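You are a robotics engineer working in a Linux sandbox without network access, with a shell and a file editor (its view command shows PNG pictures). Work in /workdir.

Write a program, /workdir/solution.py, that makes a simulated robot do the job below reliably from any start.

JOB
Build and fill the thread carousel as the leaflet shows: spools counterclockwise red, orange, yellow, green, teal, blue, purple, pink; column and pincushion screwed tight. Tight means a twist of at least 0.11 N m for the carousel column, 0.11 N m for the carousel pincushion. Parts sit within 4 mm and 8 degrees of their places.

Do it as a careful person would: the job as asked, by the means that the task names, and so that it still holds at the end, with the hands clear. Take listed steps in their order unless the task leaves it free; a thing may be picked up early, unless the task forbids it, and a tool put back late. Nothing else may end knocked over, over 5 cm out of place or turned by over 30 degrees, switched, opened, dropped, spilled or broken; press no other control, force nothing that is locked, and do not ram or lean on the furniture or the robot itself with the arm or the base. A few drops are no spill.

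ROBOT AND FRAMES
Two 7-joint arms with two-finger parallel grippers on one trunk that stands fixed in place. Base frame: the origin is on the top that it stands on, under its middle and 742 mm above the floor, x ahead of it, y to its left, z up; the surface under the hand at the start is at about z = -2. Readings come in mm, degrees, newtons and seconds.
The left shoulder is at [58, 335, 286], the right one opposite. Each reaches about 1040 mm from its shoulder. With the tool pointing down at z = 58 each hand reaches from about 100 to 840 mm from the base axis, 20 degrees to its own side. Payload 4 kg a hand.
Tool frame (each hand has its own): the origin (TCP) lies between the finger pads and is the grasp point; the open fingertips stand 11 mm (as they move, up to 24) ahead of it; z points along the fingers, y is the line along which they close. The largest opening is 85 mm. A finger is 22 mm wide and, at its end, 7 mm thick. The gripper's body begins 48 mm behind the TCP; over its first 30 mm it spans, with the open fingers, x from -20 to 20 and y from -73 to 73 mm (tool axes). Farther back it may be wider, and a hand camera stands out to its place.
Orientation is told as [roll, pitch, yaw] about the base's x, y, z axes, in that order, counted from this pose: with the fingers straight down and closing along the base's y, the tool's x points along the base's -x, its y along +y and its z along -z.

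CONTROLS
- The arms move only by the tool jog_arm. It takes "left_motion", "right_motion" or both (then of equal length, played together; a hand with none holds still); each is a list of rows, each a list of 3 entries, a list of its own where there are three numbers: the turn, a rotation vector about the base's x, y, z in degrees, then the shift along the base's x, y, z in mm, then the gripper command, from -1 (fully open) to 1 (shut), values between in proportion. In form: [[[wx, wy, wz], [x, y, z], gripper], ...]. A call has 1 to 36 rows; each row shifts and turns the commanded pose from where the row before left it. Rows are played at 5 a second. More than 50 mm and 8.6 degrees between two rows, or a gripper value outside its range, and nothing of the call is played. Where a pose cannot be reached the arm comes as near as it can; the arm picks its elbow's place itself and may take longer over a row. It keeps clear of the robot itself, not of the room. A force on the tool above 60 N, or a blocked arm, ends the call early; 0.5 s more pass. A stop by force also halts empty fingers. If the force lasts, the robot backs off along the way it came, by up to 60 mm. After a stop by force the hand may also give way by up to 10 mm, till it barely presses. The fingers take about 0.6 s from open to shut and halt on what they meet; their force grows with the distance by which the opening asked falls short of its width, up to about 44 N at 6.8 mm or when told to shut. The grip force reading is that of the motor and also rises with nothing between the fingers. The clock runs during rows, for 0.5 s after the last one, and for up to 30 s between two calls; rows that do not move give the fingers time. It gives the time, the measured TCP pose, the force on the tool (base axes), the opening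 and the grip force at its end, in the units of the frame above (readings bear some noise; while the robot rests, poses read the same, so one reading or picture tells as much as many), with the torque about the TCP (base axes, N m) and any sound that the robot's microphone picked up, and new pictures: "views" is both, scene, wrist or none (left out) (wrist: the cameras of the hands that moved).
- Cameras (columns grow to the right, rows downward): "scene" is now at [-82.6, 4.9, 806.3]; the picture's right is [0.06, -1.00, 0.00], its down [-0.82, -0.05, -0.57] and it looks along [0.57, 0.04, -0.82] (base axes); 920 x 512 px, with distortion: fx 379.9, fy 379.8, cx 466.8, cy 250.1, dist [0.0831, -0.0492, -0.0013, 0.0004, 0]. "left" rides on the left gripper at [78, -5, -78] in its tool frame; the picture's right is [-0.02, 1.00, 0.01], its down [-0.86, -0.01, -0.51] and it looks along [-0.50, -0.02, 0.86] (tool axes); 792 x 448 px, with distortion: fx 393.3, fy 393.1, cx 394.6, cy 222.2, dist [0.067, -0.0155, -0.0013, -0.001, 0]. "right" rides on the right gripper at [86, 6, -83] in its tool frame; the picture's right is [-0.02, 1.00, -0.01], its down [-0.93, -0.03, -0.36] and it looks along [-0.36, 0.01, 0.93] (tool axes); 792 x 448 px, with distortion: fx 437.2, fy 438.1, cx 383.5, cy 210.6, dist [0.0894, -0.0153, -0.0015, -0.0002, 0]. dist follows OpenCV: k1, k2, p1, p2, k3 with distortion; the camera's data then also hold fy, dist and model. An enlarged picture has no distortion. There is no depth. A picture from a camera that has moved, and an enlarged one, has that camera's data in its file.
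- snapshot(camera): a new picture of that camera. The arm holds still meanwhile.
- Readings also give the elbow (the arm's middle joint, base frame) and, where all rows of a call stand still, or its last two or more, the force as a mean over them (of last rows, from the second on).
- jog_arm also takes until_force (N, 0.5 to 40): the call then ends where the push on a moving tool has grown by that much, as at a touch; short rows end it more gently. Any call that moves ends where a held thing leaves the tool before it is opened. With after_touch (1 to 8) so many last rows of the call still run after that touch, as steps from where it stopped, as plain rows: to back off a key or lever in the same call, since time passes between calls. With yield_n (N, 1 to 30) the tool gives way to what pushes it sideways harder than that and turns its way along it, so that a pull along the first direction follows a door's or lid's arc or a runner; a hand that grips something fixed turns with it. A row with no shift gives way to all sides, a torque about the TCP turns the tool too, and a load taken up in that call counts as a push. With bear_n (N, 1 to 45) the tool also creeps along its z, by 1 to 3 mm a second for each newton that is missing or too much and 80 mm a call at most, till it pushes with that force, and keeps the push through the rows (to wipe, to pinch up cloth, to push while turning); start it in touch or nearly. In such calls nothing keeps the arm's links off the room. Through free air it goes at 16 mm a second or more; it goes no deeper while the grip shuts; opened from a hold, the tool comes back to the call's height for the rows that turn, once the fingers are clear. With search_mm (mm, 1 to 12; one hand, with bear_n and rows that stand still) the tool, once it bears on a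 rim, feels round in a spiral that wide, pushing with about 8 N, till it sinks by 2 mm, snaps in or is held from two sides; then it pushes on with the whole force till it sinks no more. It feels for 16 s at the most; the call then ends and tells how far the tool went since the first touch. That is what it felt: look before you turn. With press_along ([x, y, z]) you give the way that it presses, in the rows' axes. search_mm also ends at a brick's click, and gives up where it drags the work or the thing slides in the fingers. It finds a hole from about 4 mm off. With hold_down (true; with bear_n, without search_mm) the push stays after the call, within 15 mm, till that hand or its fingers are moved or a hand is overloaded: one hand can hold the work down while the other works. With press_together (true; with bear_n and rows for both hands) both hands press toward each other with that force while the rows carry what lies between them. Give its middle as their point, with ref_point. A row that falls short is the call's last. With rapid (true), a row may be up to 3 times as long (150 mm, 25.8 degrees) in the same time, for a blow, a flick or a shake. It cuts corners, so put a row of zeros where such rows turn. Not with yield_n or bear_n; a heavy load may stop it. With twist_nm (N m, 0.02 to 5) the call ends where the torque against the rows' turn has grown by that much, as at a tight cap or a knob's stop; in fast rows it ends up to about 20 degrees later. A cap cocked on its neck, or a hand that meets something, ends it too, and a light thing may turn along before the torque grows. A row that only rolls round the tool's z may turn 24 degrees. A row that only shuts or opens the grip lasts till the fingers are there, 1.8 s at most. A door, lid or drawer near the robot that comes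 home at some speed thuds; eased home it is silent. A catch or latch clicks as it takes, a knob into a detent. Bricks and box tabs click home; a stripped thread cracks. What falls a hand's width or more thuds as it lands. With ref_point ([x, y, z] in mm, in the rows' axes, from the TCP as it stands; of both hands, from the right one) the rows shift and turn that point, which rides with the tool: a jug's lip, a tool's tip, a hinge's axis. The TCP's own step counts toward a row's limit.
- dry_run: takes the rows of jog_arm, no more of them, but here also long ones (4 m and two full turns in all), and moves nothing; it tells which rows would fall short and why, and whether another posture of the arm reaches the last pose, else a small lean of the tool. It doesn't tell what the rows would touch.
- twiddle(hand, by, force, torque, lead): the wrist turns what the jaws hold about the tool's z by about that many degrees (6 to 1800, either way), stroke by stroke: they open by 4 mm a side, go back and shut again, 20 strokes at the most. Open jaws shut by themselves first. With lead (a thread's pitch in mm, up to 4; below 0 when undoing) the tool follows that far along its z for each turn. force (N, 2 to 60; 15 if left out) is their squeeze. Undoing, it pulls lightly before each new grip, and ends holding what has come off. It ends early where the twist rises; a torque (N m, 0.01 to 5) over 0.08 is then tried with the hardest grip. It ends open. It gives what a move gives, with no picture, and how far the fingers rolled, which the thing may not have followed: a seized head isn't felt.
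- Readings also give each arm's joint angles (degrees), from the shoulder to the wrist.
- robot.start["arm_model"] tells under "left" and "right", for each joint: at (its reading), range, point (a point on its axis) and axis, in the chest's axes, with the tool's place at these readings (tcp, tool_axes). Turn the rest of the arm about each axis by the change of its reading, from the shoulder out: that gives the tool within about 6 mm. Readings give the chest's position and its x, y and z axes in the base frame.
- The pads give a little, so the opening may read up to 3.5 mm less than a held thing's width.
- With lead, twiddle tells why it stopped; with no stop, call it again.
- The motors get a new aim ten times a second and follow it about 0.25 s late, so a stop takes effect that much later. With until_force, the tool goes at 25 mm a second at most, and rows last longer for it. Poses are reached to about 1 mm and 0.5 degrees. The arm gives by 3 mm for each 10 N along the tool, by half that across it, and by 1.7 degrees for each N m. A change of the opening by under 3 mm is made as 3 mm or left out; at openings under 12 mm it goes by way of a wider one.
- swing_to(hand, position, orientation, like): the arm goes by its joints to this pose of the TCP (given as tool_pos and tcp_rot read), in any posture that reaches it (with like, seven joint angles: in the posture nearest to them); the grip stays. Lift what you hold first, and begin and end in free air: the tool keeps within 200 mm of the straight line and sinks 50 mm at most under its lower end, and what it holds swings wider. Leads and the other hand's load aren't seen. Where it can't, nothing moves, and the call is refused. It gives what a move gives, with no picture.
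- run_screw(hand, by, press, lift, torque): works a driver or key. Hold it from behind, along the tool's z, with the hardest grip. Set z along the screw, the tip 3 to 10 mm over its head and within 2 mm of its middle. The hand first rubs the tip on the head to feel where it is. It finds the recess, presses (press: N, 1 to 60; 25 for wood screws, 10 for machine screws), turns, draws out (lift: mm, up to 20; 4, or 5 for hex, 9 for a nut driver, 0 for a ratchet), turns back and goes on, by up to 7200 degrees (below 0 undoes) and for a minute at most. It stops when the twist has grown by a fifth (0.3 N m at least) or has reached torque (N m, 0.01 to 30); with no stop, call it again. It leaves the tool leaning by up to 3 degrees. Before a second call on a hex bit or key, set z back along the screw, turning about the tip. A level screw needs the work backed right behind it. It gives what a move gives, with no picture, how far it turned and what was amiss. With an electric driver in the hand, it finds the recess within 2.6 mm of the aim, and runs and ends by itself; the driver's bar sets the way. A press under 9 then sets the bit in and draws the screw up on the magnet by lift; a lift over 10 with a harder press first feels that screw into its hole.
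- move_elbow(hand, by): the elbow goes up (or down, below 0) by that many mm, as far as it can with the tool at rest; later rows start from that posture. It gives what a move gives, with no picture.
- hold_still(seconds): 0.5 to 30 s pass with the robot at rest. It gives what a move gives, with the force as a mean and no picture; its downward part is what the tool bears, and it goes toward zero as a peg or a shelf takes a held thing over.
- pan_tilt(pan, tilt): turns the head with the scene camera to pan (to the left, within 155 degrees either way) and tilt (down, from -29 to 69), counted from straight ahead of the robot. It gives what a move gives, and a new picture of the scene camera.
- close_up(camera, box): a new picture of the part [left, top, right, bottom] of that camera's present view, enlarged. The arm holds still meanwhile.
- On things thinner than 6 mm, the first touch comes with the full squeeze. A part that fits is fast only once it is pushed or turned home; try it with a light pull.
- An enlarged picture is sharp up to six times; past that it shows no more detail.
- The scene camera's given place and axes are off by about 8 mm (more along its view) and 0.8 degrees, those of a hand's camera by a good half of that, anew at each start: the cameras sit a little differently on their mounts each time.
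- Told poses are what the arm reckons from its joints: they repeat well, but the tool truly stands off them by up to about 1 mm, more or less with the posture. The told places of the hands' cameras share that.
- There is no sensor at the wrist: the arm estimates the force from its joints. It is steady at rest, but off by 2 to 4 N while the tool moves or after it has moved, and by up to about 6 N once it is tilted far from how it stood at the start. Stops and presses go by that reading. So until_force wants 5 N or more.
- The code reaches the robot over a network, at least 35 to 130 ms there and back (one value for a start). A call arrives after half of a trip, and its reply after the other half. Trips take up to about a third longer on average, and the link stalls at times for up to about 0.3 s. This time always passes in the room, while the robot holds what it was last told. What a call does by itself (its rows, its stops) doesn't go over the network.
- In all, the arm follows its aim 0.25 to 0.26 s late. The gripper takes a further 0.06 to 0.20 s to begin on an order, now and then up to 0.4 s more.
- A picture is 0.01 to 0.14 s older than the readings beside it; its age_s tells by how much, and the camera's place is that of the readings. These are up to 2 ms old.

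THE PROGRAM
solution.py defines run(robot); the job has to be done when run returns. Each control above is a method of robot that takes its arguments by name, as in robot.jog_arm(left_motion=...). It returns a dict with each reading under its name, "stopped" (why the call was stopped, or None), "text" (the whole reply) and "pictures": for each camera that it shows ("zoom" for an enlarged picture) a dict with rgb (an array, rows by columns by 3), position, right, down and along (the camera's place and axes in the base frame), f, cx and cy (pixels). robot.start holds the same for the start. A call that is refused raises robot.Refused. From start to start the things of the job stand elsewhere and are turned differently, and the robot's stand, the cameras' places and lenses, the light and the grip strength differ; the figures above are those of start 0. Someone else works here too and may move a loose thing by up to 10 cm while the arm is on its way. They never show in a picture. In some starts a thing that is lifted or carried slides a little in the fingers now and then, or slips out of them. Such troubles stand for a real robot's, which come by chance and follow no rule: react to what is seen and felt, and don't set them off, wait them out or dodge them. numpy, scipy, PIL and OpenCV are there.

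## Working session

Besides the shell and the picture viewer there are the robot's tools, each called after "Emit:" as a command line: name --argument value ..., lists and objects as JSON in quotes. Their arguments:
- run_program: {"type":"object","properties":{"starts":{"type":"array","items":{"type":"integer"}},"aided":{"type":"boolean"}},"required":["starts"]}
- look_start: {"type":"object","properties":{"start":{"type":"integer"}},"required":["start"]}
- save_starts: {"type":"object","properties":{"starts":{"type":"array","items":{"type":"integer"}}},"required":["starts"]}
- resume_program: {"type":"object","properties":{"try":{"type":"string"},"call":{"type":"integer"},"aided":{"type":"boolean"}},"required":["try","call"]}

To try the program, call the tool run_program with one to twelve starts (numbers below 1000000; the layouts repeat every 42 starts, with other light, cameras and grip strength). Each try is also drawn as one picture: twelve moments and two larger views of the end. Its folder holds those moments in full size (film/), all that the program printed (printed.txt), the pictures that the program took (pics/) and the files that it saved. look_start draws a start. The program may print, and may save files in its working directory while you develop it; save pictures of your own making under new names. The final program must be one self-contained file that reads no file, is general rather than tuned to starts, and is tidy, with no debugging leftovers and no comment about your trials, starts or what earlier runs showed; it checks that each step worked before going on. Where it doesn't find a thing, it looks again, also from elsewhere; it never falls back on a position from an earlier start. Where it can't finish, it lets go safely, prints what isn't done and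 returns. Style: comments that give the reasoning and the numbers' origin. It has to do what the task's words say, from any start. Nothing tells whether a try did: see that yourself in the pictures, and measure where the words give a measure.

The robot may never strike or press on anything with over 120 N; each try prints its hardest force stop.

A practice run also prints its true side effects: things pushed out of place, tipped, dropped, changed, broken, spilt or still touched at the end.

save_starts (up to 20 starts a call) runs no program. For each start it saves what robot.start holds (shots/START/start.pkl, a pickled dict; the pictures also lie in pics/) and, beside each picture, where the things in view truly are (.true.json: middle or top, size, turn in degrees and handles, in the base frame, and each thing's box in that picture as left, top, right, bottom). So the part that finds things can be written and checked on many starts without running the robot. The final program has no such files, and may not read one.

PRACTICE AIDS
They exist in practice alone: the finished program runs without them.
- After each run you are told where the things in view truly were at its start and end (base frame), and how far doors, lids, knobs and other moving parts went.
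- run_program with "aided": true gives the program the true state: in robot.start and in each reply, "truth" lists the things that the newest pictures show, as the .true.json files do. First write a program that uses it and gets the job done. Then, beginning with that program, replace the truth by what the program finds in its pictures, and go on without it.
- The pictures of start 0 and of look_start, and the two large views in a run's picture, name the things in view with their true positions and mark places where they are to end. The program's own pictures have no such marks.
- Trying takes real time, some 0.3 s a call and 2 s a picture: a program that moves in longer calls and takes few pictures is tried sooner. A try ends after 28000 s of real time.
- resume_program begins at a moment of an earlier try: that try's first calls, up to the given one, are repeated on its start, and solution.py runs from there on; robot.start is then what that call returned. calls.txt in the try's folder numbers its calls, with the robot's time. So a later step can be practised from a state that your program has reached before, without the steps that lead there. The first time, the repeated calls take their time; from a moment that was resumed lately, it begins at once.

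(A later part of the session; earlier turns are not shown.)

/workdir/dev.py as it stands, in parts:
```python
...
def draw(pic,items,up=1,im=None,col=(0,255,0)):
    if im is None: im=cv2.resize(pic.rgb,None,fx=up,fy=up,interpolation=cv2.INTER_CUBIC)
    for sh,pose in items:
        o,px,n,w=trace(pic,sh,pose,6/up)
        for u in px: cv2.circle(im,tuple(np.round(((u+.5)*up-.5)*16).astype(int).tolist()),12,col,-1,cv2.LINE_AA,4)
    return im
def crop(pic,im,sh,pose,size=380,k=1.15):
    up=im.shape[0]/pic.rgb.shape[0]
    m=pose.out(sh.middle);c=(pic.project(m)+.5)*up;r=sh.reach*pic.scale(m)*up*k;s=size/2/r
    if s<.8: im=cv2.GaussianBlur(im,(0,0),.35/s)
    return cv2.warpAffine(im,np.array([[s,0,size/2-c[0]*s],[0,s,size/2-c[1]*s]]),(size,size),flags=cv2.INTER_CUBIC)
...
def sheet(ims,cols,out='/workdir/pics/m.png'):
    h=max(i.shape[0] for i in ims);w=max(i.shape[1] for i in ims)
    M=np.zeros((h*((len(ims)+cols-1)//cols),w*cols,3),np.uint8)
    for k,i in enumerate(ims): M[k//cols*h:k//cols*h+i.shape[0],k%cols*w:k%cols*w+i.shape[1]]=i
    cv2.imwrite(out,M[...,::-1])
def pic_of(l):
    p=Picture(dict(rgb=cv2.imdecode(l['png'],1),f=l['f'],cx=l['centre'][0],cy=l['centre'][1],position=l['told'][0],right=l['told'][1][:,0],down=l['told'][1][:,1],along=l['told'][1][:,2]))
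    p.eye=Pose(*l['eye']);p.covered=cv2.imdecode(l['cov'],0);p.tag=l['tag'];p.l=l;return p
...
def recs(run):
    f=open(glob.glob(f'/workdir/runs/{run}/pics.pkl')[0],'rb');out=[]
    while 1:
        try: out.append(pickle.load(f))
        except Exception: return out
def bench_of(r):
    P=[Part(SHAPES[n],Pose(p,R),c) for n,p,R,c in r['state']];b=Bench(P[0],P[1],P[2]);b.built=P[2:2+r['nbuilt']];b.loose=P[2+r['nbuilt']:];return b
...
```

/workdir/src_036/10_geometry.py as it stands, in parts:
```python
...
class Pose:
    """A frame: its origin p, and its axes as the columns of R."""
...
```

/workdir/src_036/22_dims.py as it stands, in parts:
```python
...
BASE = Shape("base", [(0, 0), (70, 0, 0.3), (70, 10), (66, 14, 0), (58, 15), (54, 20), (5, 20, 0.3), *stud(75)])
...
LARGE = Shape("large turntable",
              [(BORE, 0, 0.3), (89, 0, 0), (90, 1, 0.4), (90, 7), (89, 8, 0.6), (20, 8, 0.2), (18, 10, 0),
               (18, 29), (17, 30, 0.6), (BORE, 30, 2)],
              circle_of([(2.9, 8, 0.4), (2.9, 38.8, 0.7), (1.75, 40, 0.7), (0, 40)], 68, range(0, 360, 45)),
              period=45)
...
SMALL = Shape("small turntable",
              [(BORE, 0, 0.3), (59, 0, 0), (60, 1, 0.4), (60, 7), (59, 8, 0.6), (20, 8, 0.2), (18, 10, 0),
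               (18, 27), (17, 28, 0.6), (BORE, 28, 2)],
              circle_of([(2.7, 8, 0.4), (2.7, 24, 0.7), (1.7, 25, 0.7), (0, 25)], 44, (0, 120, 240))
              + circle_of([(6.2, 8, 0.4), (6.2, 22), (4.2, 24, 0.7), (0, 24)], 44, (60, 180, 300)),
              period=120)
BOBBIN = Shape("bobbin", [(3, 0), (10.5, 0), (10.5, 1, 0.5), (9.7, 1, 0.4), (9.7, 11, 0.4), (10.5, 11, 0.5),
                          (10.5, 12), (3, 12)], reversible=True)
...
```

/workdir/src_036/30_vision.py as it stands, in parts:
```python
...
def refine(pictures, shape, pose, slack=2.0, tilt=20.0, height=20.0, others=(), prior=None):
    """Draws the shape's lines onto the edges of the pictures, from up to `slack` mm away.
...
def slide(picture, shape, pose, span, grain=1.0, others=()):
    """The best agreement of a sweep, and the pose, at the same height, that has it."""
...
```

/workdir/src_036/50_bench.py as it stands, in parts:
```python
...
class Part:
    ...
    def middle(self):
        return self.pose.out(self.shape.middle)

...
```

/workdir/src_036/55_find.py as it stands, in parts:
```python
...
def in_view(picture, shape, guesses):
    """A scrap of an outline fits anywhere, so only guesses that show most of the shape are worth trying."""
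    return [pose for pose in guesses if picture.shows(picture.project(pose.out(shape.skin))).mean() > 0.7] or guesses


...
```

```bash
cd /workdir && grep -n -E "inspect|survey|TROUBLE" runs/037_start37/log.txt | cut -c1-220 | head -30; cat src/40_robot.py
```

```text
15:[65 139s] survey 20 / 20 14 pink spool [687. 209.  12.] t90 e1.9; thimble [343. -92.   8.] t87 e0.9 margin (10, 'purple')
17:[67 176s] inspect bearing ring 0.72 moved [-0.4 -0.6  0.1] tilt 0
27:[86 205s] inspect thimble 0.44 moved [-0.4 -0.4  0. ] tilt 0
33:[99 228s] inspect bobbin 0.70 moved [ 0.1 -0.   0.1] tilt 0
39:[112 251s] inspect large turntable 0.53 moved [-0.2 -0.1  0.3] tilt 0
48:[136 297s] inspect red spool 0.78 moved [30.8 38.4  0.2] tilt 0
49:[136 297s] TROUBLE the red spool is not where it was
58:[200 480s] survey 17 / 18 30 pink spool [687. 209.  13.] t90 e1.8; thimble [342. -92.   7.] t87 e0.8 margin (8, 'purple')
60:[200 480s] TROUBLE no red spool is in view
65:[227 550s] survey 18 / 18 14 pink spool [687. 209.  13.] t90 e1.8; thimble [342. -92.   7.] t87 e0.7 margin (11, 'pink')
67:[231 586s] inspect red spool 0.76 moved [30.5 38.4  0.2] tilt 0
68:[231 586s] TROUBLE the red spool is not where it was
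77:[294 768s] survey 17 / 18 30 pink spool [687. 209.  12.] t90 e1.9; thimble [342. -92.   7.] t88 e0.9 margin (9, 'purple')
79:[294 768s] TROUBLE no red spool is in view
84:[321 838s] survey 18 / 18 14 pink spool [687. 209.  12.] t90 e1.9; thimble [342. -92.   7.] t88 e0.9 margin (11, 'pink')
86:[325 872s] inspect red spool 0.78 moved [30.6 38.6  0.1] tilt 0
87:[325 872s] TROUBLE the red spool is not where it was
96:[389 1056s] survey 17 / 18 30 pink spool [687. 209.  12.] t90 e1.9; thimble [342. -92.   7.] t88 e0.8 margin (9, 'purple')
98:[389 1056s] TROUBLE no red spool is in view
103:[416 1126s] survey 18 / 18 14 pink spool [687. 209.  12.] t90 e1.8; thimble [342. -92.   7.] t87 e0.7 margin (10, 'purple')
105:[420 1158s] inspect red spool 0.78 moved [30.8 38.5  0.3] tilt 0
106:[420 1158s] TROUBLE the red spool is not where it was
115:[484 1341s] survey 17 / 18 30 pink spool [687. 209.  12.] t90 e1.8; thimble [342. -92.   7.] t88 e0.9 margin (9, 'purple')
117:[484 1341s] TROUBLE no red spool is in view


# ---------------------------------------------------------------- the robot

class Trouble(Exception):
    """A step did not work out; the job takes stock and tries again."""


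DOWN = np.diag([-1.0, 1.0, -1.0])         # the tool's axes at roll = pitch = yaw = 0
UPPER_ARM, FOREARM, HAND = 421, 314, 310  # mm between the joints, from robot.start["arm_model"]
HOME_JOINTS = [-27, 11, 0, 95, 0, 74, 27]   # either arm at its home pose, with the elbow up
WIDEST, EMPTY = 85.0, 4.0                 # the full opening, and one that is under any part's width
PITCH = 1.25                              # mm; both threads are M8
TIGHT, TIGHTEN = 0.11, 0.2                # N m: what the job asks, and that with twice the reading's noise
TOUCH = 9.0                               # N; the force reading wanders by up to 4 N in a move
# Points on the axes of the head's post and the arms' feet, and how far the robot keeps its hands from them.
POSTS = np.array([[(x, y, z) for z in range(0, 700, 35)] for x, y in ((-20, 0), (60, 330), (60, -330))])
POST_RADIUS = 62.0


def attitude(yaw, back=UP):
    """The tool's axes at this yaw, with the wrist in the direction `back` from the fingers."""
    return turn(swing(UP, back)) @ turn(UP * yaw) @ DOWN


def lean_and_yaw(R):
    lean = swing(UP, -R[:, 2])
    return lean, bearing((turn(-lean) @ R @ DOWN)[:, 0])


def tip_reach(opening):
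    """How far the fingertips stand ahead of the TCP: they swing on 57.5 mm links, from 11 to 24 mm."""
    return np.sqrt(57.5 ** 2 - (opening / 2 - 5.7) ** 2) - 33.0


def finger_boxes(opening):
    """Both fingers as boxes (low and high corner, tool frame): the pad, then its rib and links in steps."""
    inner, tip = opening / 2, tip_reach(opening)
    steps = [(11, 8, 0, 38), (8, 15, 4, 14), (11, 21, 14, 25), (14, 27, 25, 36), (20, 33, 36, 55)]
    boxes = [[(-x, inner, tip - far), (x, inner + thick, tip - near)] for x, thick, near, far in steps]
    boxes = np.array(boxes + [[(-20, 8, -95), (20, 75, tip - 55)]], float)
    mirrored = boxes.copy()
    mirrored[:, :, 1] = -boxes[:, ::-1, 1]
    return np.concatenate([boxes, mirrored])


# The palm, the gripper's body, the wrist, and the housings on its two sides, each with some mm to spare.
HAND_BOXES = np.array([[(-20, -40, -64), (20, 40, -48)], [(-40, -45, -140), (40, 45, -62)],
                       [(-52, -52, -360), (52, 52, -125)], [(-74, -24, -140), (-35, 24, -80)],
                       [(30, -50, -178), (90, 50, -128)]], float)


def corners(boxes):
    choice = np.array(list(itertools.product((0, 1), repeat=3)))
    return np.reshape(boxes, (-1, 2, 3))[:, choice, [0, 1, 2]].reshape(-1, 3)


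class Camera:
    """Takes enlarged pictures. `error` leads from its told pose to its true one."""

    def __init__(self, robot, name):
        self.robot, self.name = robot, name
        self.lens = robot.start["pictures"][name]
        self.size = np.array(self.lens["rgb"].shape[1::-1])
        self.told = camera_pose(self.lens)
        self.error = Pose()

    def shoot(self, points):
        """A picture just wide enough for these points, enlarged six times at most."""
        q = (self.told @ self.error).into(points)
        flat = np.clip(q[:, :2] / np.maximum(q[:, 2:], 1.0), -1.3, 1.3)
        r2 = np.minimum((flat ** 2).sum(1, keepdims=True), 1.5)
        k1, k2 = self.lens["dist"][:2]
        pixels = flat * (1 + k1 * r2 + k2 * r2 ** 2) * self.lens["f"] + [self.lens["cx"], self.lens["cy"]]
        low, high = np.clip(pixels.min(0), 0, self.size), np.clip(pixels.max(0), 0, self.size)
        half = self.size / 2 * np.clip(((high - low) / self.size).max(), 1 / 6, 1.0)
        centre = np.clip((low + high) / 2, half, self.size - half)
        box = np.r_[centre - half, centre + half].round(2).tolist()
        return Picture(self.robot.close_up(camera=self.name, box=box)["pictures"]["zoom"], self.error)


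def ball(centre, radius):
    return centre + radius * unit([d for d in itertools.product((-1, 0, 1), repeat=3) if any(d)])


class Arm:
    """One arm with its gripper and camera. `aim` is the commanded pose, `tool` the measured one.
    `load` is the part in the fingers, if any, and `held` its pose in the tool frame.
    After a slip that pose is the lowest it may have, and `slack` is how much higher it may be.
    `barred` lists the poses that the arm did not get to."""

    def __init__(self, robot, side):
        self.robot, self.side = robot, side
        self.home = Pose([400, 500 if side == "left" else -500, 300], attitude(180))
        model = robot.start["arm_model"][side]
        self.shoulder = np.add(robot.start["chest position"], model["point"][1])
        self.other_arm = np.linspace(self.shoulder, self.home.p, 8)[:, :2] * [1, -1]  # parked, seen from above
        self.hurdles = POSTS[0]  # points on the head's post and, once that has been found, on the easel's top
        self.barred = []
        self.roll_sign = np.sign(np.dot(model["axis"][6], model["tool_axes"][2]))
        self.camera = Camera(robot, side)
        self.mount, self.load, self.held, self.slack = Pose(), None, Pose(), 0.0
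        self.read(robot.start)
        self.mount = self.tool.inverse() @ camera_pose(self.camera.lens)
        self.read(robot.start)
        self.aim, self.grip = self.tool, -1.0

    def read(self, reply):
        def get(name):
            return np.array(reply[f"{self.side}_{name}"], float)
        self.tool = Pose(get("tool_pos"), Rotation.from_euler("xyz", get("tcp_rot"), degrees=True).as_matrix() @ DOWN)
        self.opening, self.torque = float(get("opening")), get("torque")
        self.force = get("wrist_force") #DEV
        self.joints, self.elbow = get("joint angles"), get("elbow")
        self.camera.told = self.tool @ self.mount
        if self.load:
            self.load.pose = self.tool @ self.held
        return reply

    @property
    def eye(self):
        """The camera's true pose in the tool frame."""
        return self.mount @ self.camera.error

    def boxes(self, opening):
        camera = [[(35, self.eye.p[1] - 20, -128), self.eye.p + [24, 20, 9]]]
        return np.concatenate([finger_boxes(opening), HAND_BOXES, camera])

    def posture(self, tool):
        """Elbow, wrist, wrist bend and wrist twist (joints 6 and 7) with the elbow straight up."""
        wrist = tool.p - HAND * tool.axis
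        span = min(norm(wrist - self.shoulder), UPPER_ARM + FOREARM - 0.1)
        out = unit(wrist - self.shoulder)
        foot = (span ** 2 + UPPER_ARM ** 2 - FOREARM ** 2) / (2 * span)
        elbow = self.shoulder + foot * out + np.sqrt(max(UPPER_ARM ** 2 - foot ** 2, 0)) * unit(UP - out * out[2])
        forearm = unit(wrist - elbow)
        return elbow, wrist, angle(forearm, tool.axis), bearing(forearm @ tool.R)

    def stretch(self, tool):
        """How far the wrist is from the ends of its reach (230 and 735 mm) and from the other arm, and the
        links (46 mm in radius) from the hurdles: 1 or more is comfortable, 0 the limit."""
        elbow, wrist, _, _ = self.posture(tool)
        span = norm(wrist - self.shoulder)
        links = np.linspace([self.shoulder, elbow], [elbow, wrist], 15).reshape(-1, 1, 3)
        return min((725 - span) / 25, (span - 230) / 50, (norm(self.other_arm - wrist[:2]).min() - 150) / 40,
                   (norm(links - self.hurdles).min() - 55) / 15)

    def drawn_in(self, tool):
        """The pose, moved level towards the shoulder as far as the arm's length asks."""
        out = tool.p - HAND * tool.axis - self.shoulder
        excess = norm(out[:2]) - np.sqrt(max(718 ** 2 - out[2] ** 2, 0))
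        return tool.shifted(-unit(out * [1, 1, 0]) * max(excess, 0))

    def ease(self, tool):
        """The same for all of the arm: the wrist bends by 117 degrees at most; it and the forearm twist by 175."""
        if any(norm(tool.p - old.p) < 30 and norm(rotvec_of(tool.R @ old.R.T)) < 20 for old in self.barred):
            return 0.0
        elbow, wrist, bend, twist = self.posture(tool)
        sideways = angle(np.cross(elbow - self.shoulder, wrist - elbow), np.cross(wrist - elbow, tool.axis))
        return min(self.stretch(tool), (112 - bend) / 10, (bend - 15) / 15,
                   (160 - abs(twist)) / 25, (135 - sideways) / 25)

    def strain(self, tool):
        """Ranks poses: low for those that are comfortable and near the present one."""
        return abs(self.posture(tool)[3] - self.posture(self.aim)[3]) / 150 - min(self.ease(tool), 1.5)

    def way(self, start, end, stride=40.0):
        """Poses from one to the other, a row apart, turning the way that the wrist allows."""
        (lean0, yaw0), (lean1, yaw1) = lean_and_yaw(start.R), lean_and_yaw(end.R)
        free = self.posture(end)[3] - self.posture(start)[3]
        free += bearing(end.p - self.shoulder) - bearing(start.p - self.shoulder)
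        spin = free + wrap(yaw1 - yaw0 - free)
        # The pace swells and fades (1.4 times the mean at most); a row may turn 8.6 degrees.
        count = int(1.4 * max(norm(end.p - start.p) / stride, np.hypot(spin, 1.5 * norm(lean1 - lean0)) / 7.5)) + 1
        time = np.arange(1, count + 1) / count
        return [Pose(start.p + s * (end.p - start.p),
                     turn(lean0 + s * (lean1 - lean0)) @ turn(UP * (yaw0 + s * spin)) @ DOWN)
                for s in time - 0.4 * np.sin(2 * np.pi * time) / (2 * np.pi)]

    def play(self, poses, **options):
        """Plays the poses as rows. Tells whether they all ran, with no stop and none out of reach."""
        for first in range(0, len(poses), 36):
            chunk = poses[first:first + 36]
            rows = [[rotvec_of(b.R @ a.R.T).tolist(), (b.p - a.p).tolist(), self.grip]
                    for a, b in zip([self.aim] + chunk, chunk)]
            reply = self.read(self.robot.jog_arm(**{f"{self.side}_motion": rows}, **options))
            self.aim = chunk[-1]
            self.check_load()
            if reply["stopped"] or "out of reach" in reply["text"]:
                self.aim = self.tool
                return False
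        return True

    def take(self, part):
        self.load, self.held, self.slack = part, self.tool.inverse() @ part.pose, 0.0

    def check_load(self):
        """Fingers that close further have lost their part, or have caught it again by a slimmer place."""
        part = self.load
        if part and self.opening < (EMPTY if self.slack else width_of(part.shape, self.held) - 7):
            self.aim, self.slack = self.tool, part.shape.height / 2
            self.held = self.held.shifted(-self.slack * self.tool.R[2])
            if self.opening < EMPTY:
                self.load = None
            raise Trouble(f"the {part} slipped")

    def go(self, *targets, stride=40.0, **options):
        poses = []
        for target in targets:
            poses += self.way(poses[-1] if poses else self.aim, target, stride)
        return self.play(poses, **options)

    def move(self, *targets, stride=40.0):
        """A move through free air, ending at rest so that pictures agree with the readings."""
        arrived = self.go(*targets, targets[-1], stride=stride)
        if arrived and norm(self.tool.p - self.aim.p) > 2.5:
            log(f"LAG {self.tool.p - self.aim.p} {self.joints}") #DEV
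            arrived = self.play([self.aim] * 4)
            log(f"LAG {self.tool.p - self.aim.p} {self.force}") #DEV
        # Rows are relative, and stops reset the commanded pose, so the readings keep `aim` from drifting.
        miss = self.tool.p - self.aim.p
        self.aim = self.aim.turned(0.4 * rotvec_of(self.tool.R @ self.aim.R.T), self.aim.p).shifted(0.4 * miss)
        if not arrived or norm(miss) > 6:
            self.barred.append(targets[-1])
            raise Trouble(f"the {self.side} hand did not get to {targets[-1].p.round()}")

    def feel(self, target, slow=0.0):
        """A straight move that ends at a touch; gives how far short the tool stayed. Its first `slow` mm
        and its last few are crept, as a stop comes a quarter of a second late. By then a part
        may have slipped over the chamfer that it touched, so the move goes on as long as it gains."""
        way = unit(target.p - self.aim.p)
        short = (target.p - self.aim.p) @ way
        for _ in range(4):
            marks = [0.0]
            while marks[-1] < short:
                marks.append(marks[-1] + (4.5 if slow <= marks[-1] < short - 7 else 1.5))
            free = self.play([target.shifted(-way * max(short - mark, 0)) for mark in marks], until_force=TOUCH)
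            before, short, slow = short, (target.p - self.tool.p) @ way, 7.0
            if not free:
                self.aim = target.shifted(-way * short)
            if free or short < 2 or before - short < 2:
                break
        return short

    def trim(self, target):
        """Comes down to the target in three steps, taking out the millimetre by which the joints stick."""
        for share in (1 / 3, 1 / 2, 1):
            miss = target.p - self.tool.p
            self.play([Pose(self.aim.p + miss * [0.8, 0.8, share], target.R)])

    def jaws(self, opening):
        self.grip = float(np.clip(1 - 2 * opening / WIDEST, -1, 1))
        self.play([self.aim] * 2)

    def roll(self, degrees):
        """Turns the hand about its own axis, which takes the last joint alone."""
        count = int(abs(degrees) / 8) + 2
        self.play([self.aim.spun(degrees * i / count) for i in range(1, count + 1)])

    def twiddle(self, degrees):
        """Screws the part in by this much at most. Tells whether it came tight on the way.
        The fingers end open and turned as they began."""
        wrist = self.joints[6]
        for _ in range(5):  # a call lasts a minute, or two and a half turns, at most
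            reply = self.read(self.robot.twiddle(hand=self.side, by=min(degrees, 1800),
                                                 force=10, torque=TIGHTEN, lead=PITCH))
            degrees -= abs(reply["fingers rolled"])
            log(f"   twiddle {abs(reply['fingers rolled'])} {reply['stopped']} at {self.tool.p} j7 {self.joints[6]}", level=2) #DEV
            if reply["stopped"] or degrees < 30:
                break
        self.aim = self.tool
        self.jaws(HOLDS[self.load.shape][0] + 10)
        self.roll(self.roll_sign * (wrist - self.joints[6]))
        log(f"   wrist {wrist} {self.joints[6]}", level=2) #DEV
        return "torque" in (reply["stopped"] or "")

    def twist(self, degrees):
        """The twist that the part between the fingers withstands when they turn on it. The reading's
        offset stays put while the arm rests, so the twist is what vanishes when they let go."""
        opening = self.opening
        self.roll(-degrees)
        self.jaws(0)
        self.roll(degrees)
        held = self.torque[2]
        self.jaws(opening)
        log(f"   twist {held - self.torque[2]:.2f}", level=2) #DEV
        return held - self.torque[2]

    def raise_elbow(self):
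        """The elbow drifts sideways over many moves; up is where `posture` expects it."""
        elbow = self.posture(self.tool)[0]
        if norm(elbow - self.elbow) > 90:
            self.read(self.robot.move_elbow(hand=self.side, by=float(elbow[2] - self.elbow[2] + 5)))

    def loosen(self):
        """Takes wrist and elbow away from the ends of their joints, with the fingers staying where they are."""
        if abs(self.joints[6]) > 150:
            self.roll(-self.roll_sign * np.sign(self.joints[6]) * 40)
        self.raise_elbow()

    def unwind(self):
        """Swings to the home posture, which has all joints far from their ends. It wants free air."""
        if self.joints[5] < 0:
            # A wrist that is bent the wrong way swings back only where it is almost straight.
            straight = Pose(self.shoulder + [580, 0, 90], attitude(180, [-0.77, 0, 0.64]))
            self.swing_to(straight, self.joints.tolist())
            self.swing_to(straight, HOME_JOINTS)
        self.swing_to(self.home, HOME_JOINTS)

    def swing_to(self, tool, like):
        orientation = Rotation.from_matrix(tool.R @ DOWN).as_euler("xyz", degrees=True).tolist()
        self.read(self.robot.swing_to(hand=self.side, position=tool.p.tolist(), orientation=orientation, like=like))
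        log("SWING", self.tool.p, self.joints) #DEV
        self.aim = self.tool

    def go_home(self, *by_way_of):
        self.move(*by_way_of, self.home)
        if np.abs(self.joints - HOME_JOINTS).max() > 50:
            self.unwind()

    def view(self, point, distance, twist=0.0, back=UP):
        """The tool pose that puts the point in the middle of the picture, at that distance."""
        R = attitude(bearing(point - self.shoulder) + 180 + twist, back)
        return Pose(point - R @ self.eye.out(UP * distance), R)

    def shoot(self, points):
        picture = self.camera.shoot(points)
        for box in finger_boxes(self.opening):
            if box[0, 2] > -90:
                picture.cover(self.tool.out(corners(box + [[-0.7], [0.7]])))
        return picture
```

```bash
cd /workdir && grep -l "inspect" t*.py; for s in 31 73 76; do echo "== $s"; grep -n -E "thimble|TROUBLE|put down|SHOVE" runs/037_start$s/log.txt | cut -c1-200 | head -32; done
```

```text
t13.py
t18.py
t21.py
== 31
15:[68 175s] survey 20 / 20 14 thimble [155. 102.   0.] t89 e0.7 margin (1, 'yellow')
31:[96 247s] put down collar at [ 479.8 -221.4    1.2] tilt 0 tool [ 0.  0. -1.]
37:[109 268s] put down bobbin at [459.5 176.9   1.2] tilt 0 tool [ 0. -0. -1.]
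72:[184 402s] put down yellow spool at [381.  250.4   1.3] tilt 0 tool [-0.2  0.1 -1. ]
194:[419 918s] inspect thimble 0.56 moved [-0.3 -0.2 -0. ] tilt 0
195:[422 921s] pick thimble right cost 0.0 open 33 score 0.55 moved [ 0.2 -0.   0.1]
204:[439 955s] inspect thimble 0.69 moved [-0.5 -0.5 -0. ] tilt 0
205:[442 958s] pick thimble left cost 12.0 open 33 score 0.69 moved [ 0.4 -0.   0.2]
208:[446 964s] put down thimble at [303.3 274.2   1.2] tilt 0 tool [-0.3  0.  -0.9]
210:[453 987s] inspect thimble 0.48 moved [ 0.6  2.5 -0.3] tilt 0
211:[456 991s] pick thimble right cost 1.9 open 33 score 0.62 moved [-0.2 -0.6  0.1]
220:[474 1021s] inspect thimble 0.52 moved [-1.1 -0.3 -0.3] tilt 90
221:[477 1026s] pick thimble right cost 30.8 open 33 score 0.43 moved [-0.2  0.3  0.1]
224:[481 1032s] put down thimble at [198.3 144.1  11.4] tilt 90 tool [ 0.  0. -1.]
226:[490 1059s] inspect thimble 0.58 moved [ 3.9 -0.8 -0.9] tilt 89
227:[491 1062s] TROUBLE the left hand has no free way to [155. 140.  44.]
231:[524 1131s] survey 3 / 3 14 thimble [192. 143.  11.] t87 e0.7 margin 0
233:[528 1148s] inspect thimble 0.56 moved [-0.1 -0.3 -0.6] tilt 90
234:[531 1155s] pick thimble right cost 32.5 open 33 score 0.36 moved [0.1 0.  0.2]
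237:[535 1161s] put down thimble at [176.4 143.1  11.4] tilt 90 tool [ 0.2  0.  -1. ]
239:[547 1207s] inspect thimble 0.57 moved [-4.5 -1.3 -0.1] tilt 89
240:[550 1212s] pick thimble left cost 17.0 open 33 score 0.02 moved [-29.9  -4.8  -0. ]
241:[550 1212s] TROUBLE the thimble is not where it was
245:[582 1277s] survey 3 / 3 14 thimble [269. 113.  11.] t90 e1.0 margin 0
247:[586 1293s] inspect thimble 0.60 moved [-0.2 -0.4 -0.3] tilt 90
248:[589 1302s] pick thimble right cost 17.3 open 33 score 0.54 moved [-0.1 -0.4 -0. ]
251:[593 1307s] put down thimble at [287.1 111.2   1.2] tilt 0 tool [-0.7 -0.  -0.7]
253:[600 1330s] inspect thimble 0.49 moved [-0.7  0.7 -0.3] tilt 0
254:[603 1334s] pick thimble right cost 0.0 open 33 score 0.55 moved [-0.2  0.   0.2]
== 73
15:[70 176s] survey 20 / 20 14 thimble [154. 100.   1.] t85 e0.9 margin (6, 'orange')
31:[98 236s] put down bobbin at [ 479.9 -223.5    1.4] tilt 0 tool [-0. -0. -1.]
37:[111 257s] put down collar at [587.9  15.5   1.4] tilt 0 tool [-0. -0. -1.]
189:[411 898s] inspect thimble 0.43 moved [-0.7 -0.5  0. ] tilt 0
190:[414 902s] pick thimble right cost 0.0 open 33 score 0.54 moved [-0.2  0.3  0.1]
199:[431 936s] inspect thimble 0.55 moved [0.3 0.2 0. ] tilt 0
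200:[434 940s] pick thimble left cost 12.0 open 33 score 0.69 moved [ 0.1 -0.  -0.1]
203:[438 946s] put down thimble at [303.4 273.4   1.4] tilt 0 tool [-0.3  0.  -0.9]
205:[445 969s] inspect thimble 0.46 moved [-0.6 -0.6 -0.3] tilt 0
206:[448 973s] pick thimble right cost 1.7 open 33 score 0.56 moved [-0.2 -0.3  0.1]
215:[466 1005s] inspect thimble 0.54 moved [-0.3  0.5 -0.1] tilt 89
216:[469 1012s] pick thimble right cost 30.7 open 33 score 0.40 moved [-0.4 -0.5  0. ]
219:[473 1018s] put down thimble at [198.6 143.2  11.6] tilt 90 tool [ 0.  0. -1.]
222:[483 1050s] inspect thimble 0.57 moved [ 5.1  0.5 -1.8] tilt 89
223:[484 1052s] TROUBLE the left hand has no free way to [156. 140.  43.]
227:[516 1118s] survey 3 / 3 14 thimble [ 23. 290.   3.] t73 e0.7 margin 0
229:[516 1118s] TROUBLE the thimble is hemmed in
233:[546 1196s] survey 3 / 3 14 thimble [ 23. 290.   3.] t73 e0.7 margin 0
235:[546 1196s] TROUBLE the thimble is hemmed in
239:[576 1274s] survey 3 / 3 14 thimble [193. 143.  11.] t87 e0.7 margin 0
241:[580 1293s] inspect thimble 0.47 moved [ 0.1 -0.6  0.3] tilt 90
242:[583 1301s] pick thimble right cost 31.7 open 33 score 0.41 moved [-0.5  0.1  0.2]
245:[587 1306s] put down thimble at [176.7 142.2  11.6] tilt 90 tool [ 0.2  0.  -1. ]
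247:[598 1348s] inspect thimble 0.64 moved [-3.1 -0.9 -1.7] tilt 88
248:[601 1353s] pick thimble left cost 17.7 open 33 score 0.57 moved [0.  0.3 0.1]
251:[605 1359s] put down thimble at [ 652.  -157.4    1.4] tilt 0 tool [ 0.7  0.3 -0.6]
253:[613 1389s] inspect thimble 0.53 moved [-1.3  0.  -0.3] tilt 0
254:[616 1392s] pick thimble right cost 0.0 open 33 score 0.55 moved [-0.1 -0.4  0.1]
== 76
24:[96 326s] put down bearing ring at [677.3 -99.6   8.2] tilt 0 tool [ 0.1  0.1 -1. ]
36:[121 368s] inspect thimble 0.48 moved [ 0.3 -0.5 -0. ] tilt 0
37:[124 374s] pick thimble right cost 0.4 open 33 score 0.56 moved [-0.1  0.5  0.2]
40:[128 380s] put down thimble at [ 659.1 -118.8    8.2] tilt 0 tool [-0. -0. -1.]
125:[300 674s] put down pink spool at [494.4  86.5  23.7] tilt 90 tool [ 0.  0. -1.]
131:[315 703s] put down pink spool at [512.6  99.    8.3] tilt 0 tool [-0.3 -0.6 -0.7]
147:[348 774s] put down column at [ 728.9 -182.3    8.2] tilt 0 tool [ 0.2  0.  -1. ]
212:[476 1130s] inspect thimble 0.56 moved [-0.1 -0.2  0. ] tilt 0
213:[479 1133s] pick thimble right cost 0.4 open 33 score 0.63 moved [-0.1  0.1  0.1]
222:[495 1160s] inspect thimble 0.50 moved [-0.3 -0.2  0. ] tilt 0
223:[498 1164s] pick thimble right cost 0.0 open 33 score 0.59 moved [0.1 0.2 0.2]
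232:[514 1189s] inspect thimble 0.54 moved [ 0.4 -0.8 -0.3] tilt 0
233:[517 1192s] pick thimble right cost 0.0 open 33 score 0.03 moved [-8.4 -3.6  0. ]
234:[517 1192s] TROUBLE the thimble is not where it was
240:[550 1270s] inspect thimble 0.58 moved [-0.1 -0.6  0. ] tilt 0
241:[553 1274s] pick thimble right cost 0.0 open 33 score 0.61 moved [0.1 0.2 0. ]
254:[576 1310s] put down collar at [ 741.9 -161.9    8.2] tilt 0 tool [ 0.2  0.  -1. ]
270:[610 1374s] put down pincushion at [ 666.8 -143.6   13.3] tilt 14 tool [ 0.1  0.3 -1. ]
```

```bash
cd /workdir && grep -n -E "survey|TROUBLE|bobbin" runs/037_start33/log.txt | cut -c1-200 | head -20;  grep -n -E "survey|TROUBLE|small turn|large turn" runs/037_start36/log.txt | grep -v sight | cut -c1-220 | head -40
```

```text
15:[64 138s] survey 20 / 20 14  margin (10, 'yellow')
44:[124 278s] TROUBLE the large turntable slipped
59:[195 471s] survey 17 / 19 30  margin (11, 'yellow')
180:[436 1035s] inspect bobbin 0.69 moved [-0.6 -0.2 -0.2] tilt 0
181:[439 1038s] pick bobbin left cost 1.5 open 35 score 0.75 moved [ 0.1 -0.   0.5]
191:[453 1056s] TROUBLE no bobbin is in view
195:[482 1099s] survey 7 / 7 14  margin 0
197:[484 1117s] inspect bobbin 0.70 moved [-0.7  0.4  0.1] tilt 0
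198:[487 1121s] pick bobbin right cost 0.2 open 35 score 0.68 moved [0.1 0.1 0.5]
208:[504 1146s] inspect bobbin 0.70 moved [-0.5  0.5  0.1] tilt 0
209:[507 1149s] pick bobbin right cost 0.0 open 35 score 0.58 moved [-0.1 -0.2  0.6]
252:[587 1276s] TROUBLE the collar slipped
260:[620 1329s] survey 2 / 2 14  margin 0
7:[36 101s] large turntable 0.5062226187285624 0.5912901227605895 [ 424.9 -316.1    9.3]
12:[61 137s]    large turntable 0.53 [ 425.1 -316.3    9.3] tilt 0
13:[61 137s]    small turntable 0.16 [526.9 -64.3  11.5] tilt 2
15:[80 209s]    large turntable 0.54 [ 425.  -316.2    9.4] tilt 0
16:[80 209s]    small turntable 0.17 [497.9 -53.7  37.2] tilt 9
18:[99 282s]    large turntable 0.52 [ 424.8 -316.2    9.3] tilt 0
19:[99 282s]    small turntable 0.17 [497.9 -53.7  37.2] tilt 9
20:[99 282s] survey 19 / 20 30 pincushion [ 667. -152.   25.] t24 e1.8; blue spool [722. 164.  12.] t89 e1.7; pink spool [704. -33.  13.] t90 e1.6; thimble [392. 314.   8.] t87 e1.1; bobbin [ 360. -149.    9.] t42 e0.7 m
38:[130 364s] TROUBLE the collar slipped
42:[158 407s]    large turntable 0.54 [ 425.1 -316.2    9.3] tilt 0
43:[158 407s]    small turntable 0.18 [526.6 -63.9   7.5] tilt 4
45:[177 479s]    large turntable 0.53 [ 424.9 -316.1    9.5] tilt 0
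46:[177 479s]    small turntable 0.17 [497.7 -54.1  36.6] tilt 10
48:[196 551s]    large turntable 0.52 [ 424.8 -316.1    9.3] tilt 0
49:[196 551s]    small turntable 0.17 [497.7 -54.1  36.6] tilt 10
50:[196 551s] survey 18 / 19 30 pincushion [ 665. -150.   28.] t19 e1.0; blue spool [722. 164.  12.] t89 e1.7; pink spool [704. -33.  13.] t90 e1.5; thimble [392. 314.   8.] t85 e1.0; bobbin [ 360. -149.    9.] t43 e0.7 
58:[211 610s] inspect large turntable 0.52 moved [ 0.1 -0.2  0.3] tilt 0
60:[218 626s] pick large turntable right cost 1.2 open 50 score 0.07 moved [-0.1 -6.   0. ]
61:[218 626s] TROUBLE the large turntable is not where it was
65:[247 668s]    large turntable 0.54 [ 471.7 -290.3    9.4] tilt 0
66:[247 668s]    small turntable 0.18 [526.4 -63.9   7.8] tilt 4
68:[265 738s]    large turntable 0.56 [ 471.6 -290.2    9.6] tilt 0
69:[265 738s]    small turntable 0.17 [497.7 -54.1  36.3] tilt 10
71:[284 811s]    large turntable 0.56 [ 471.6 -290.2    9.5] tilt 0
72:[284 811s]    small turntable 0.17 [497.7 -54.1  36.3] tilt 10
73:[284 811s] survey 18 / 19 30 pincushion [ 667. -153.   25.] t24 e1.9; blue spool [722. 164.  12.] t89 e1.7; pink spool [704. -33.  13.] t90 e1.6; thimble [392. 314.   7.] t86 e1.1; bobbin [ 360. -149.   10.] t44 e0.7 
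75:[286 845s] inspect large turntable 0.54 moved [ 0.6 -0.  -0.1] tilt 0
77:[293 861s] pick large turntable right cost 0.6 open 50 score 0.54 moved [-0.6 -0.1  0.1]
204:[553 1464s] TROUBLE no small turntable is in view
208:[583 1510s]    small turntable 0.41 [509.9 361.    3.6] tilt 6
209:[583 1510s] survey 9 / 9 14 pincushion [ 668. -153.   24.] t26 e1.9; thimble [390. 313.   7.] t85 e0.9; bobbin [ 360. -148.   10.] t42 e0.8 margin 0
211:[588 1549s] inspect small turntable 0.46 moved [ 0.3 -0.3  0.6] tilt 6
213:[595 1570s] pick small turntable left cost 0.2 open 50 score 0.52 moved [-0.  -0.2  0.5]
```

```bash
cd /workdir && cat > t70.py <<'E'
from dev import *
R=[r for r in recs('037_start36') if r['tag']=='survey']
print([(r['n'],len(r['pics'])) for r in R])
r=R[0];b=bench_of(r);P=[pic_of(l) for l in r['pics']]
wide=P[0]
true=[p for p in bench_of(R[-1]).loose if p.shape is SMALL][0]
print(true.pose.p,true.pose.tilt)
f=refine([wide],SMALL,true.pose,2.0);print(f.score,f.pose.p)
z=b.mat.pose.p[2]
guesses=[Pose([x,y,z]) for x in range(50,900,100) for y in range(-600,601,100)]
g=in_view(wide,SMALL,guesses)
t=sorted((slide(wide,SMALL,q,60,1.5) for q in g),key=lambda t:-t[0])
for s,p in t[:16]: print(round(s,2),p.p,round(refine([wide],SMALL,p,3.0,tilt=3,height=3).score,2))
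im=draw(wide,[(SMALL,true.pose)],1)
sheet([im,crop(wide,cv2.resize(wide.rgb,None,fx=3,fy=3),SMALL,true.pose,500,1.6)],2)
E
OMP_NUM_THREADS=1 timeout 500 python3 t70.py
```

```text
[(99, 31), (196, 31), (284, 31), (583, 15)]
[509.89 360.97   3.61] 5.958106312450991
0.40601751961365 [509.89 360.54   3.34]
0.48 [521.16 -55.16   8.23] 0.2
0.47 [518.37 -73.87   8.23] 0.19
0.46 [506.06 360.29   8.23] 0.29
0.44 [529.52 -65.14   8.23] 0.32
0.4 [506.69 361.89   8.23] 0.3
0.38 [504.9  361.09   8.23] 0.29
0.37 [522.62 -59.8    8.23] 0.3
0.31 [506.43 351.26   8.23] 0.18
0.23 [825.8  345.04   8.23] 0.13
0.22 [ 417.49 -284.36    8.23] 0.11
0.22 [ 566.62 -374.37    8.23] 0.1
0.21 [826.39 343.56   8.23] 0.13
0.21 [ 873.77 -529.02    8.23] 0.11
0.21 [ 726.11 -649.45    8.23] 0.1
0.21 [ 271.81 -556.19    8.23] 0.2
0.21 [904.68 192.98   8.23] 0.13
```

View /workdir/pics/m.png

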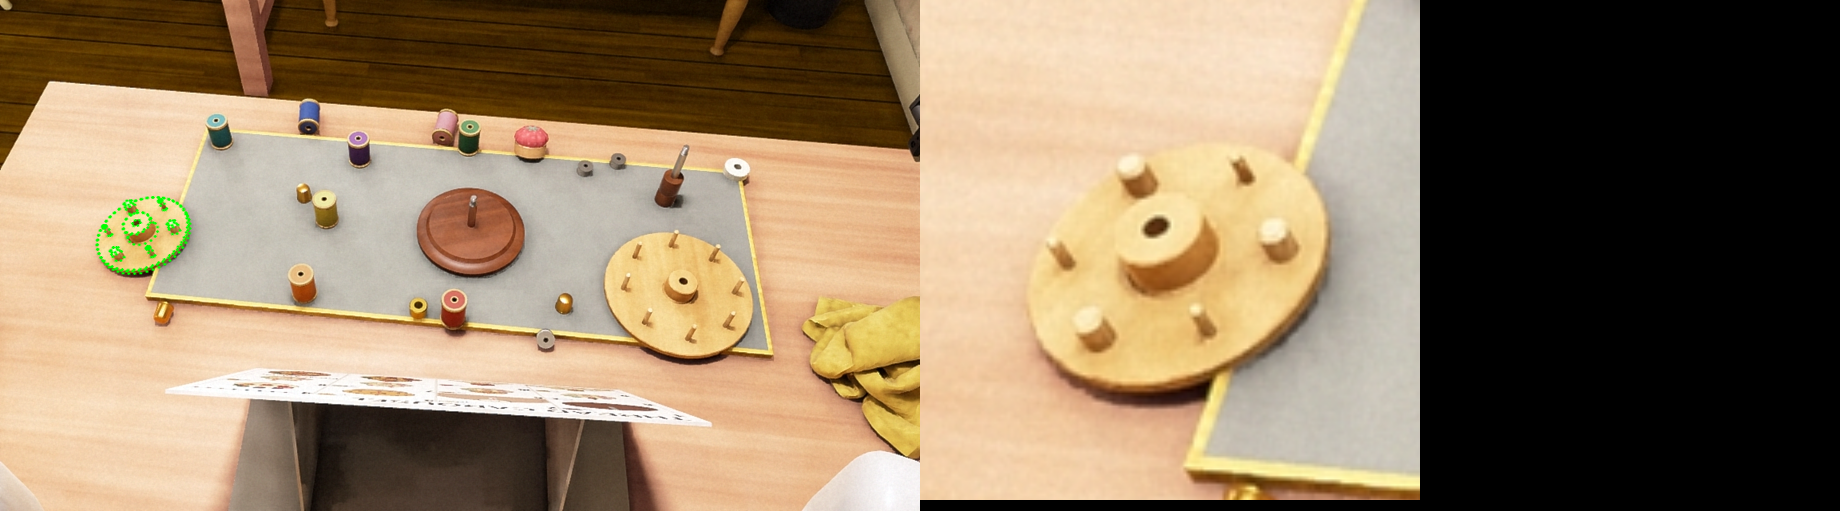

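```bash
cd /workdir && cat > t71.py <<'E'
from dev import *
R=[r for r in recs('037_start33') if r['tag']=='survey']
print([(r['n'],len(r['pics'])) for r in R])
for r in R: print(r['n'],[(str(p),p.middle.round().tolist()) for p in bench_of(r).parts if p.shape in(BOBBIN,LARGE,BASE)])
ims=[]
for r in R[:3]:
    p=pic_of(r['pics'][0]);ims.append(draw(p,[(q.shape,q.pose) for q in bench_of(r).loose if q.shape is BOBBIN]))
sheet(ims,2)
E
OMP_NUM_THREADS=1 timeout 500 python3 t71.py
```

```text
[(64, 15), (195, 31), (482, 15), (620, 15)]
64 [('base', [481.0, 44.0, 47.0]), ('large turntable', [442.0, -296.0, 30.0]), ('bobbin', [388.0, 216.0, 15.0]), ('bobbin', [532.0, -223.0, 15.0]), ('bobbin', [506.0, -186.0, 15.0])]
195 [('base', [481.0, 44.0, 46.0]), ('large turntable', [452.0, -225.0, 45.0]), ('bobbin', [388.0, 216.0, 15.0])]
482 [('base', [481.0, 44.0, 47.0]), ('large turntable', [481.0, 44.0, 61.0]), ('bobbin', [495.0, 86.0, 136.0]), ('bobbin', [533.0, -225.0, 15.0]), ('bobbin', [506.0, -187.0, 15.0])]
620 [('base', [481.0, 44.0, 47.0]), ('large turntable', [481.0, 44.0, 62.0]), ('bobbin', [495.0, 86.0, 136.0]), ('bobbin', [438.0, 36.0, 136.0]), ('bobbin', [510.0, 11.0, 137.0])]
```

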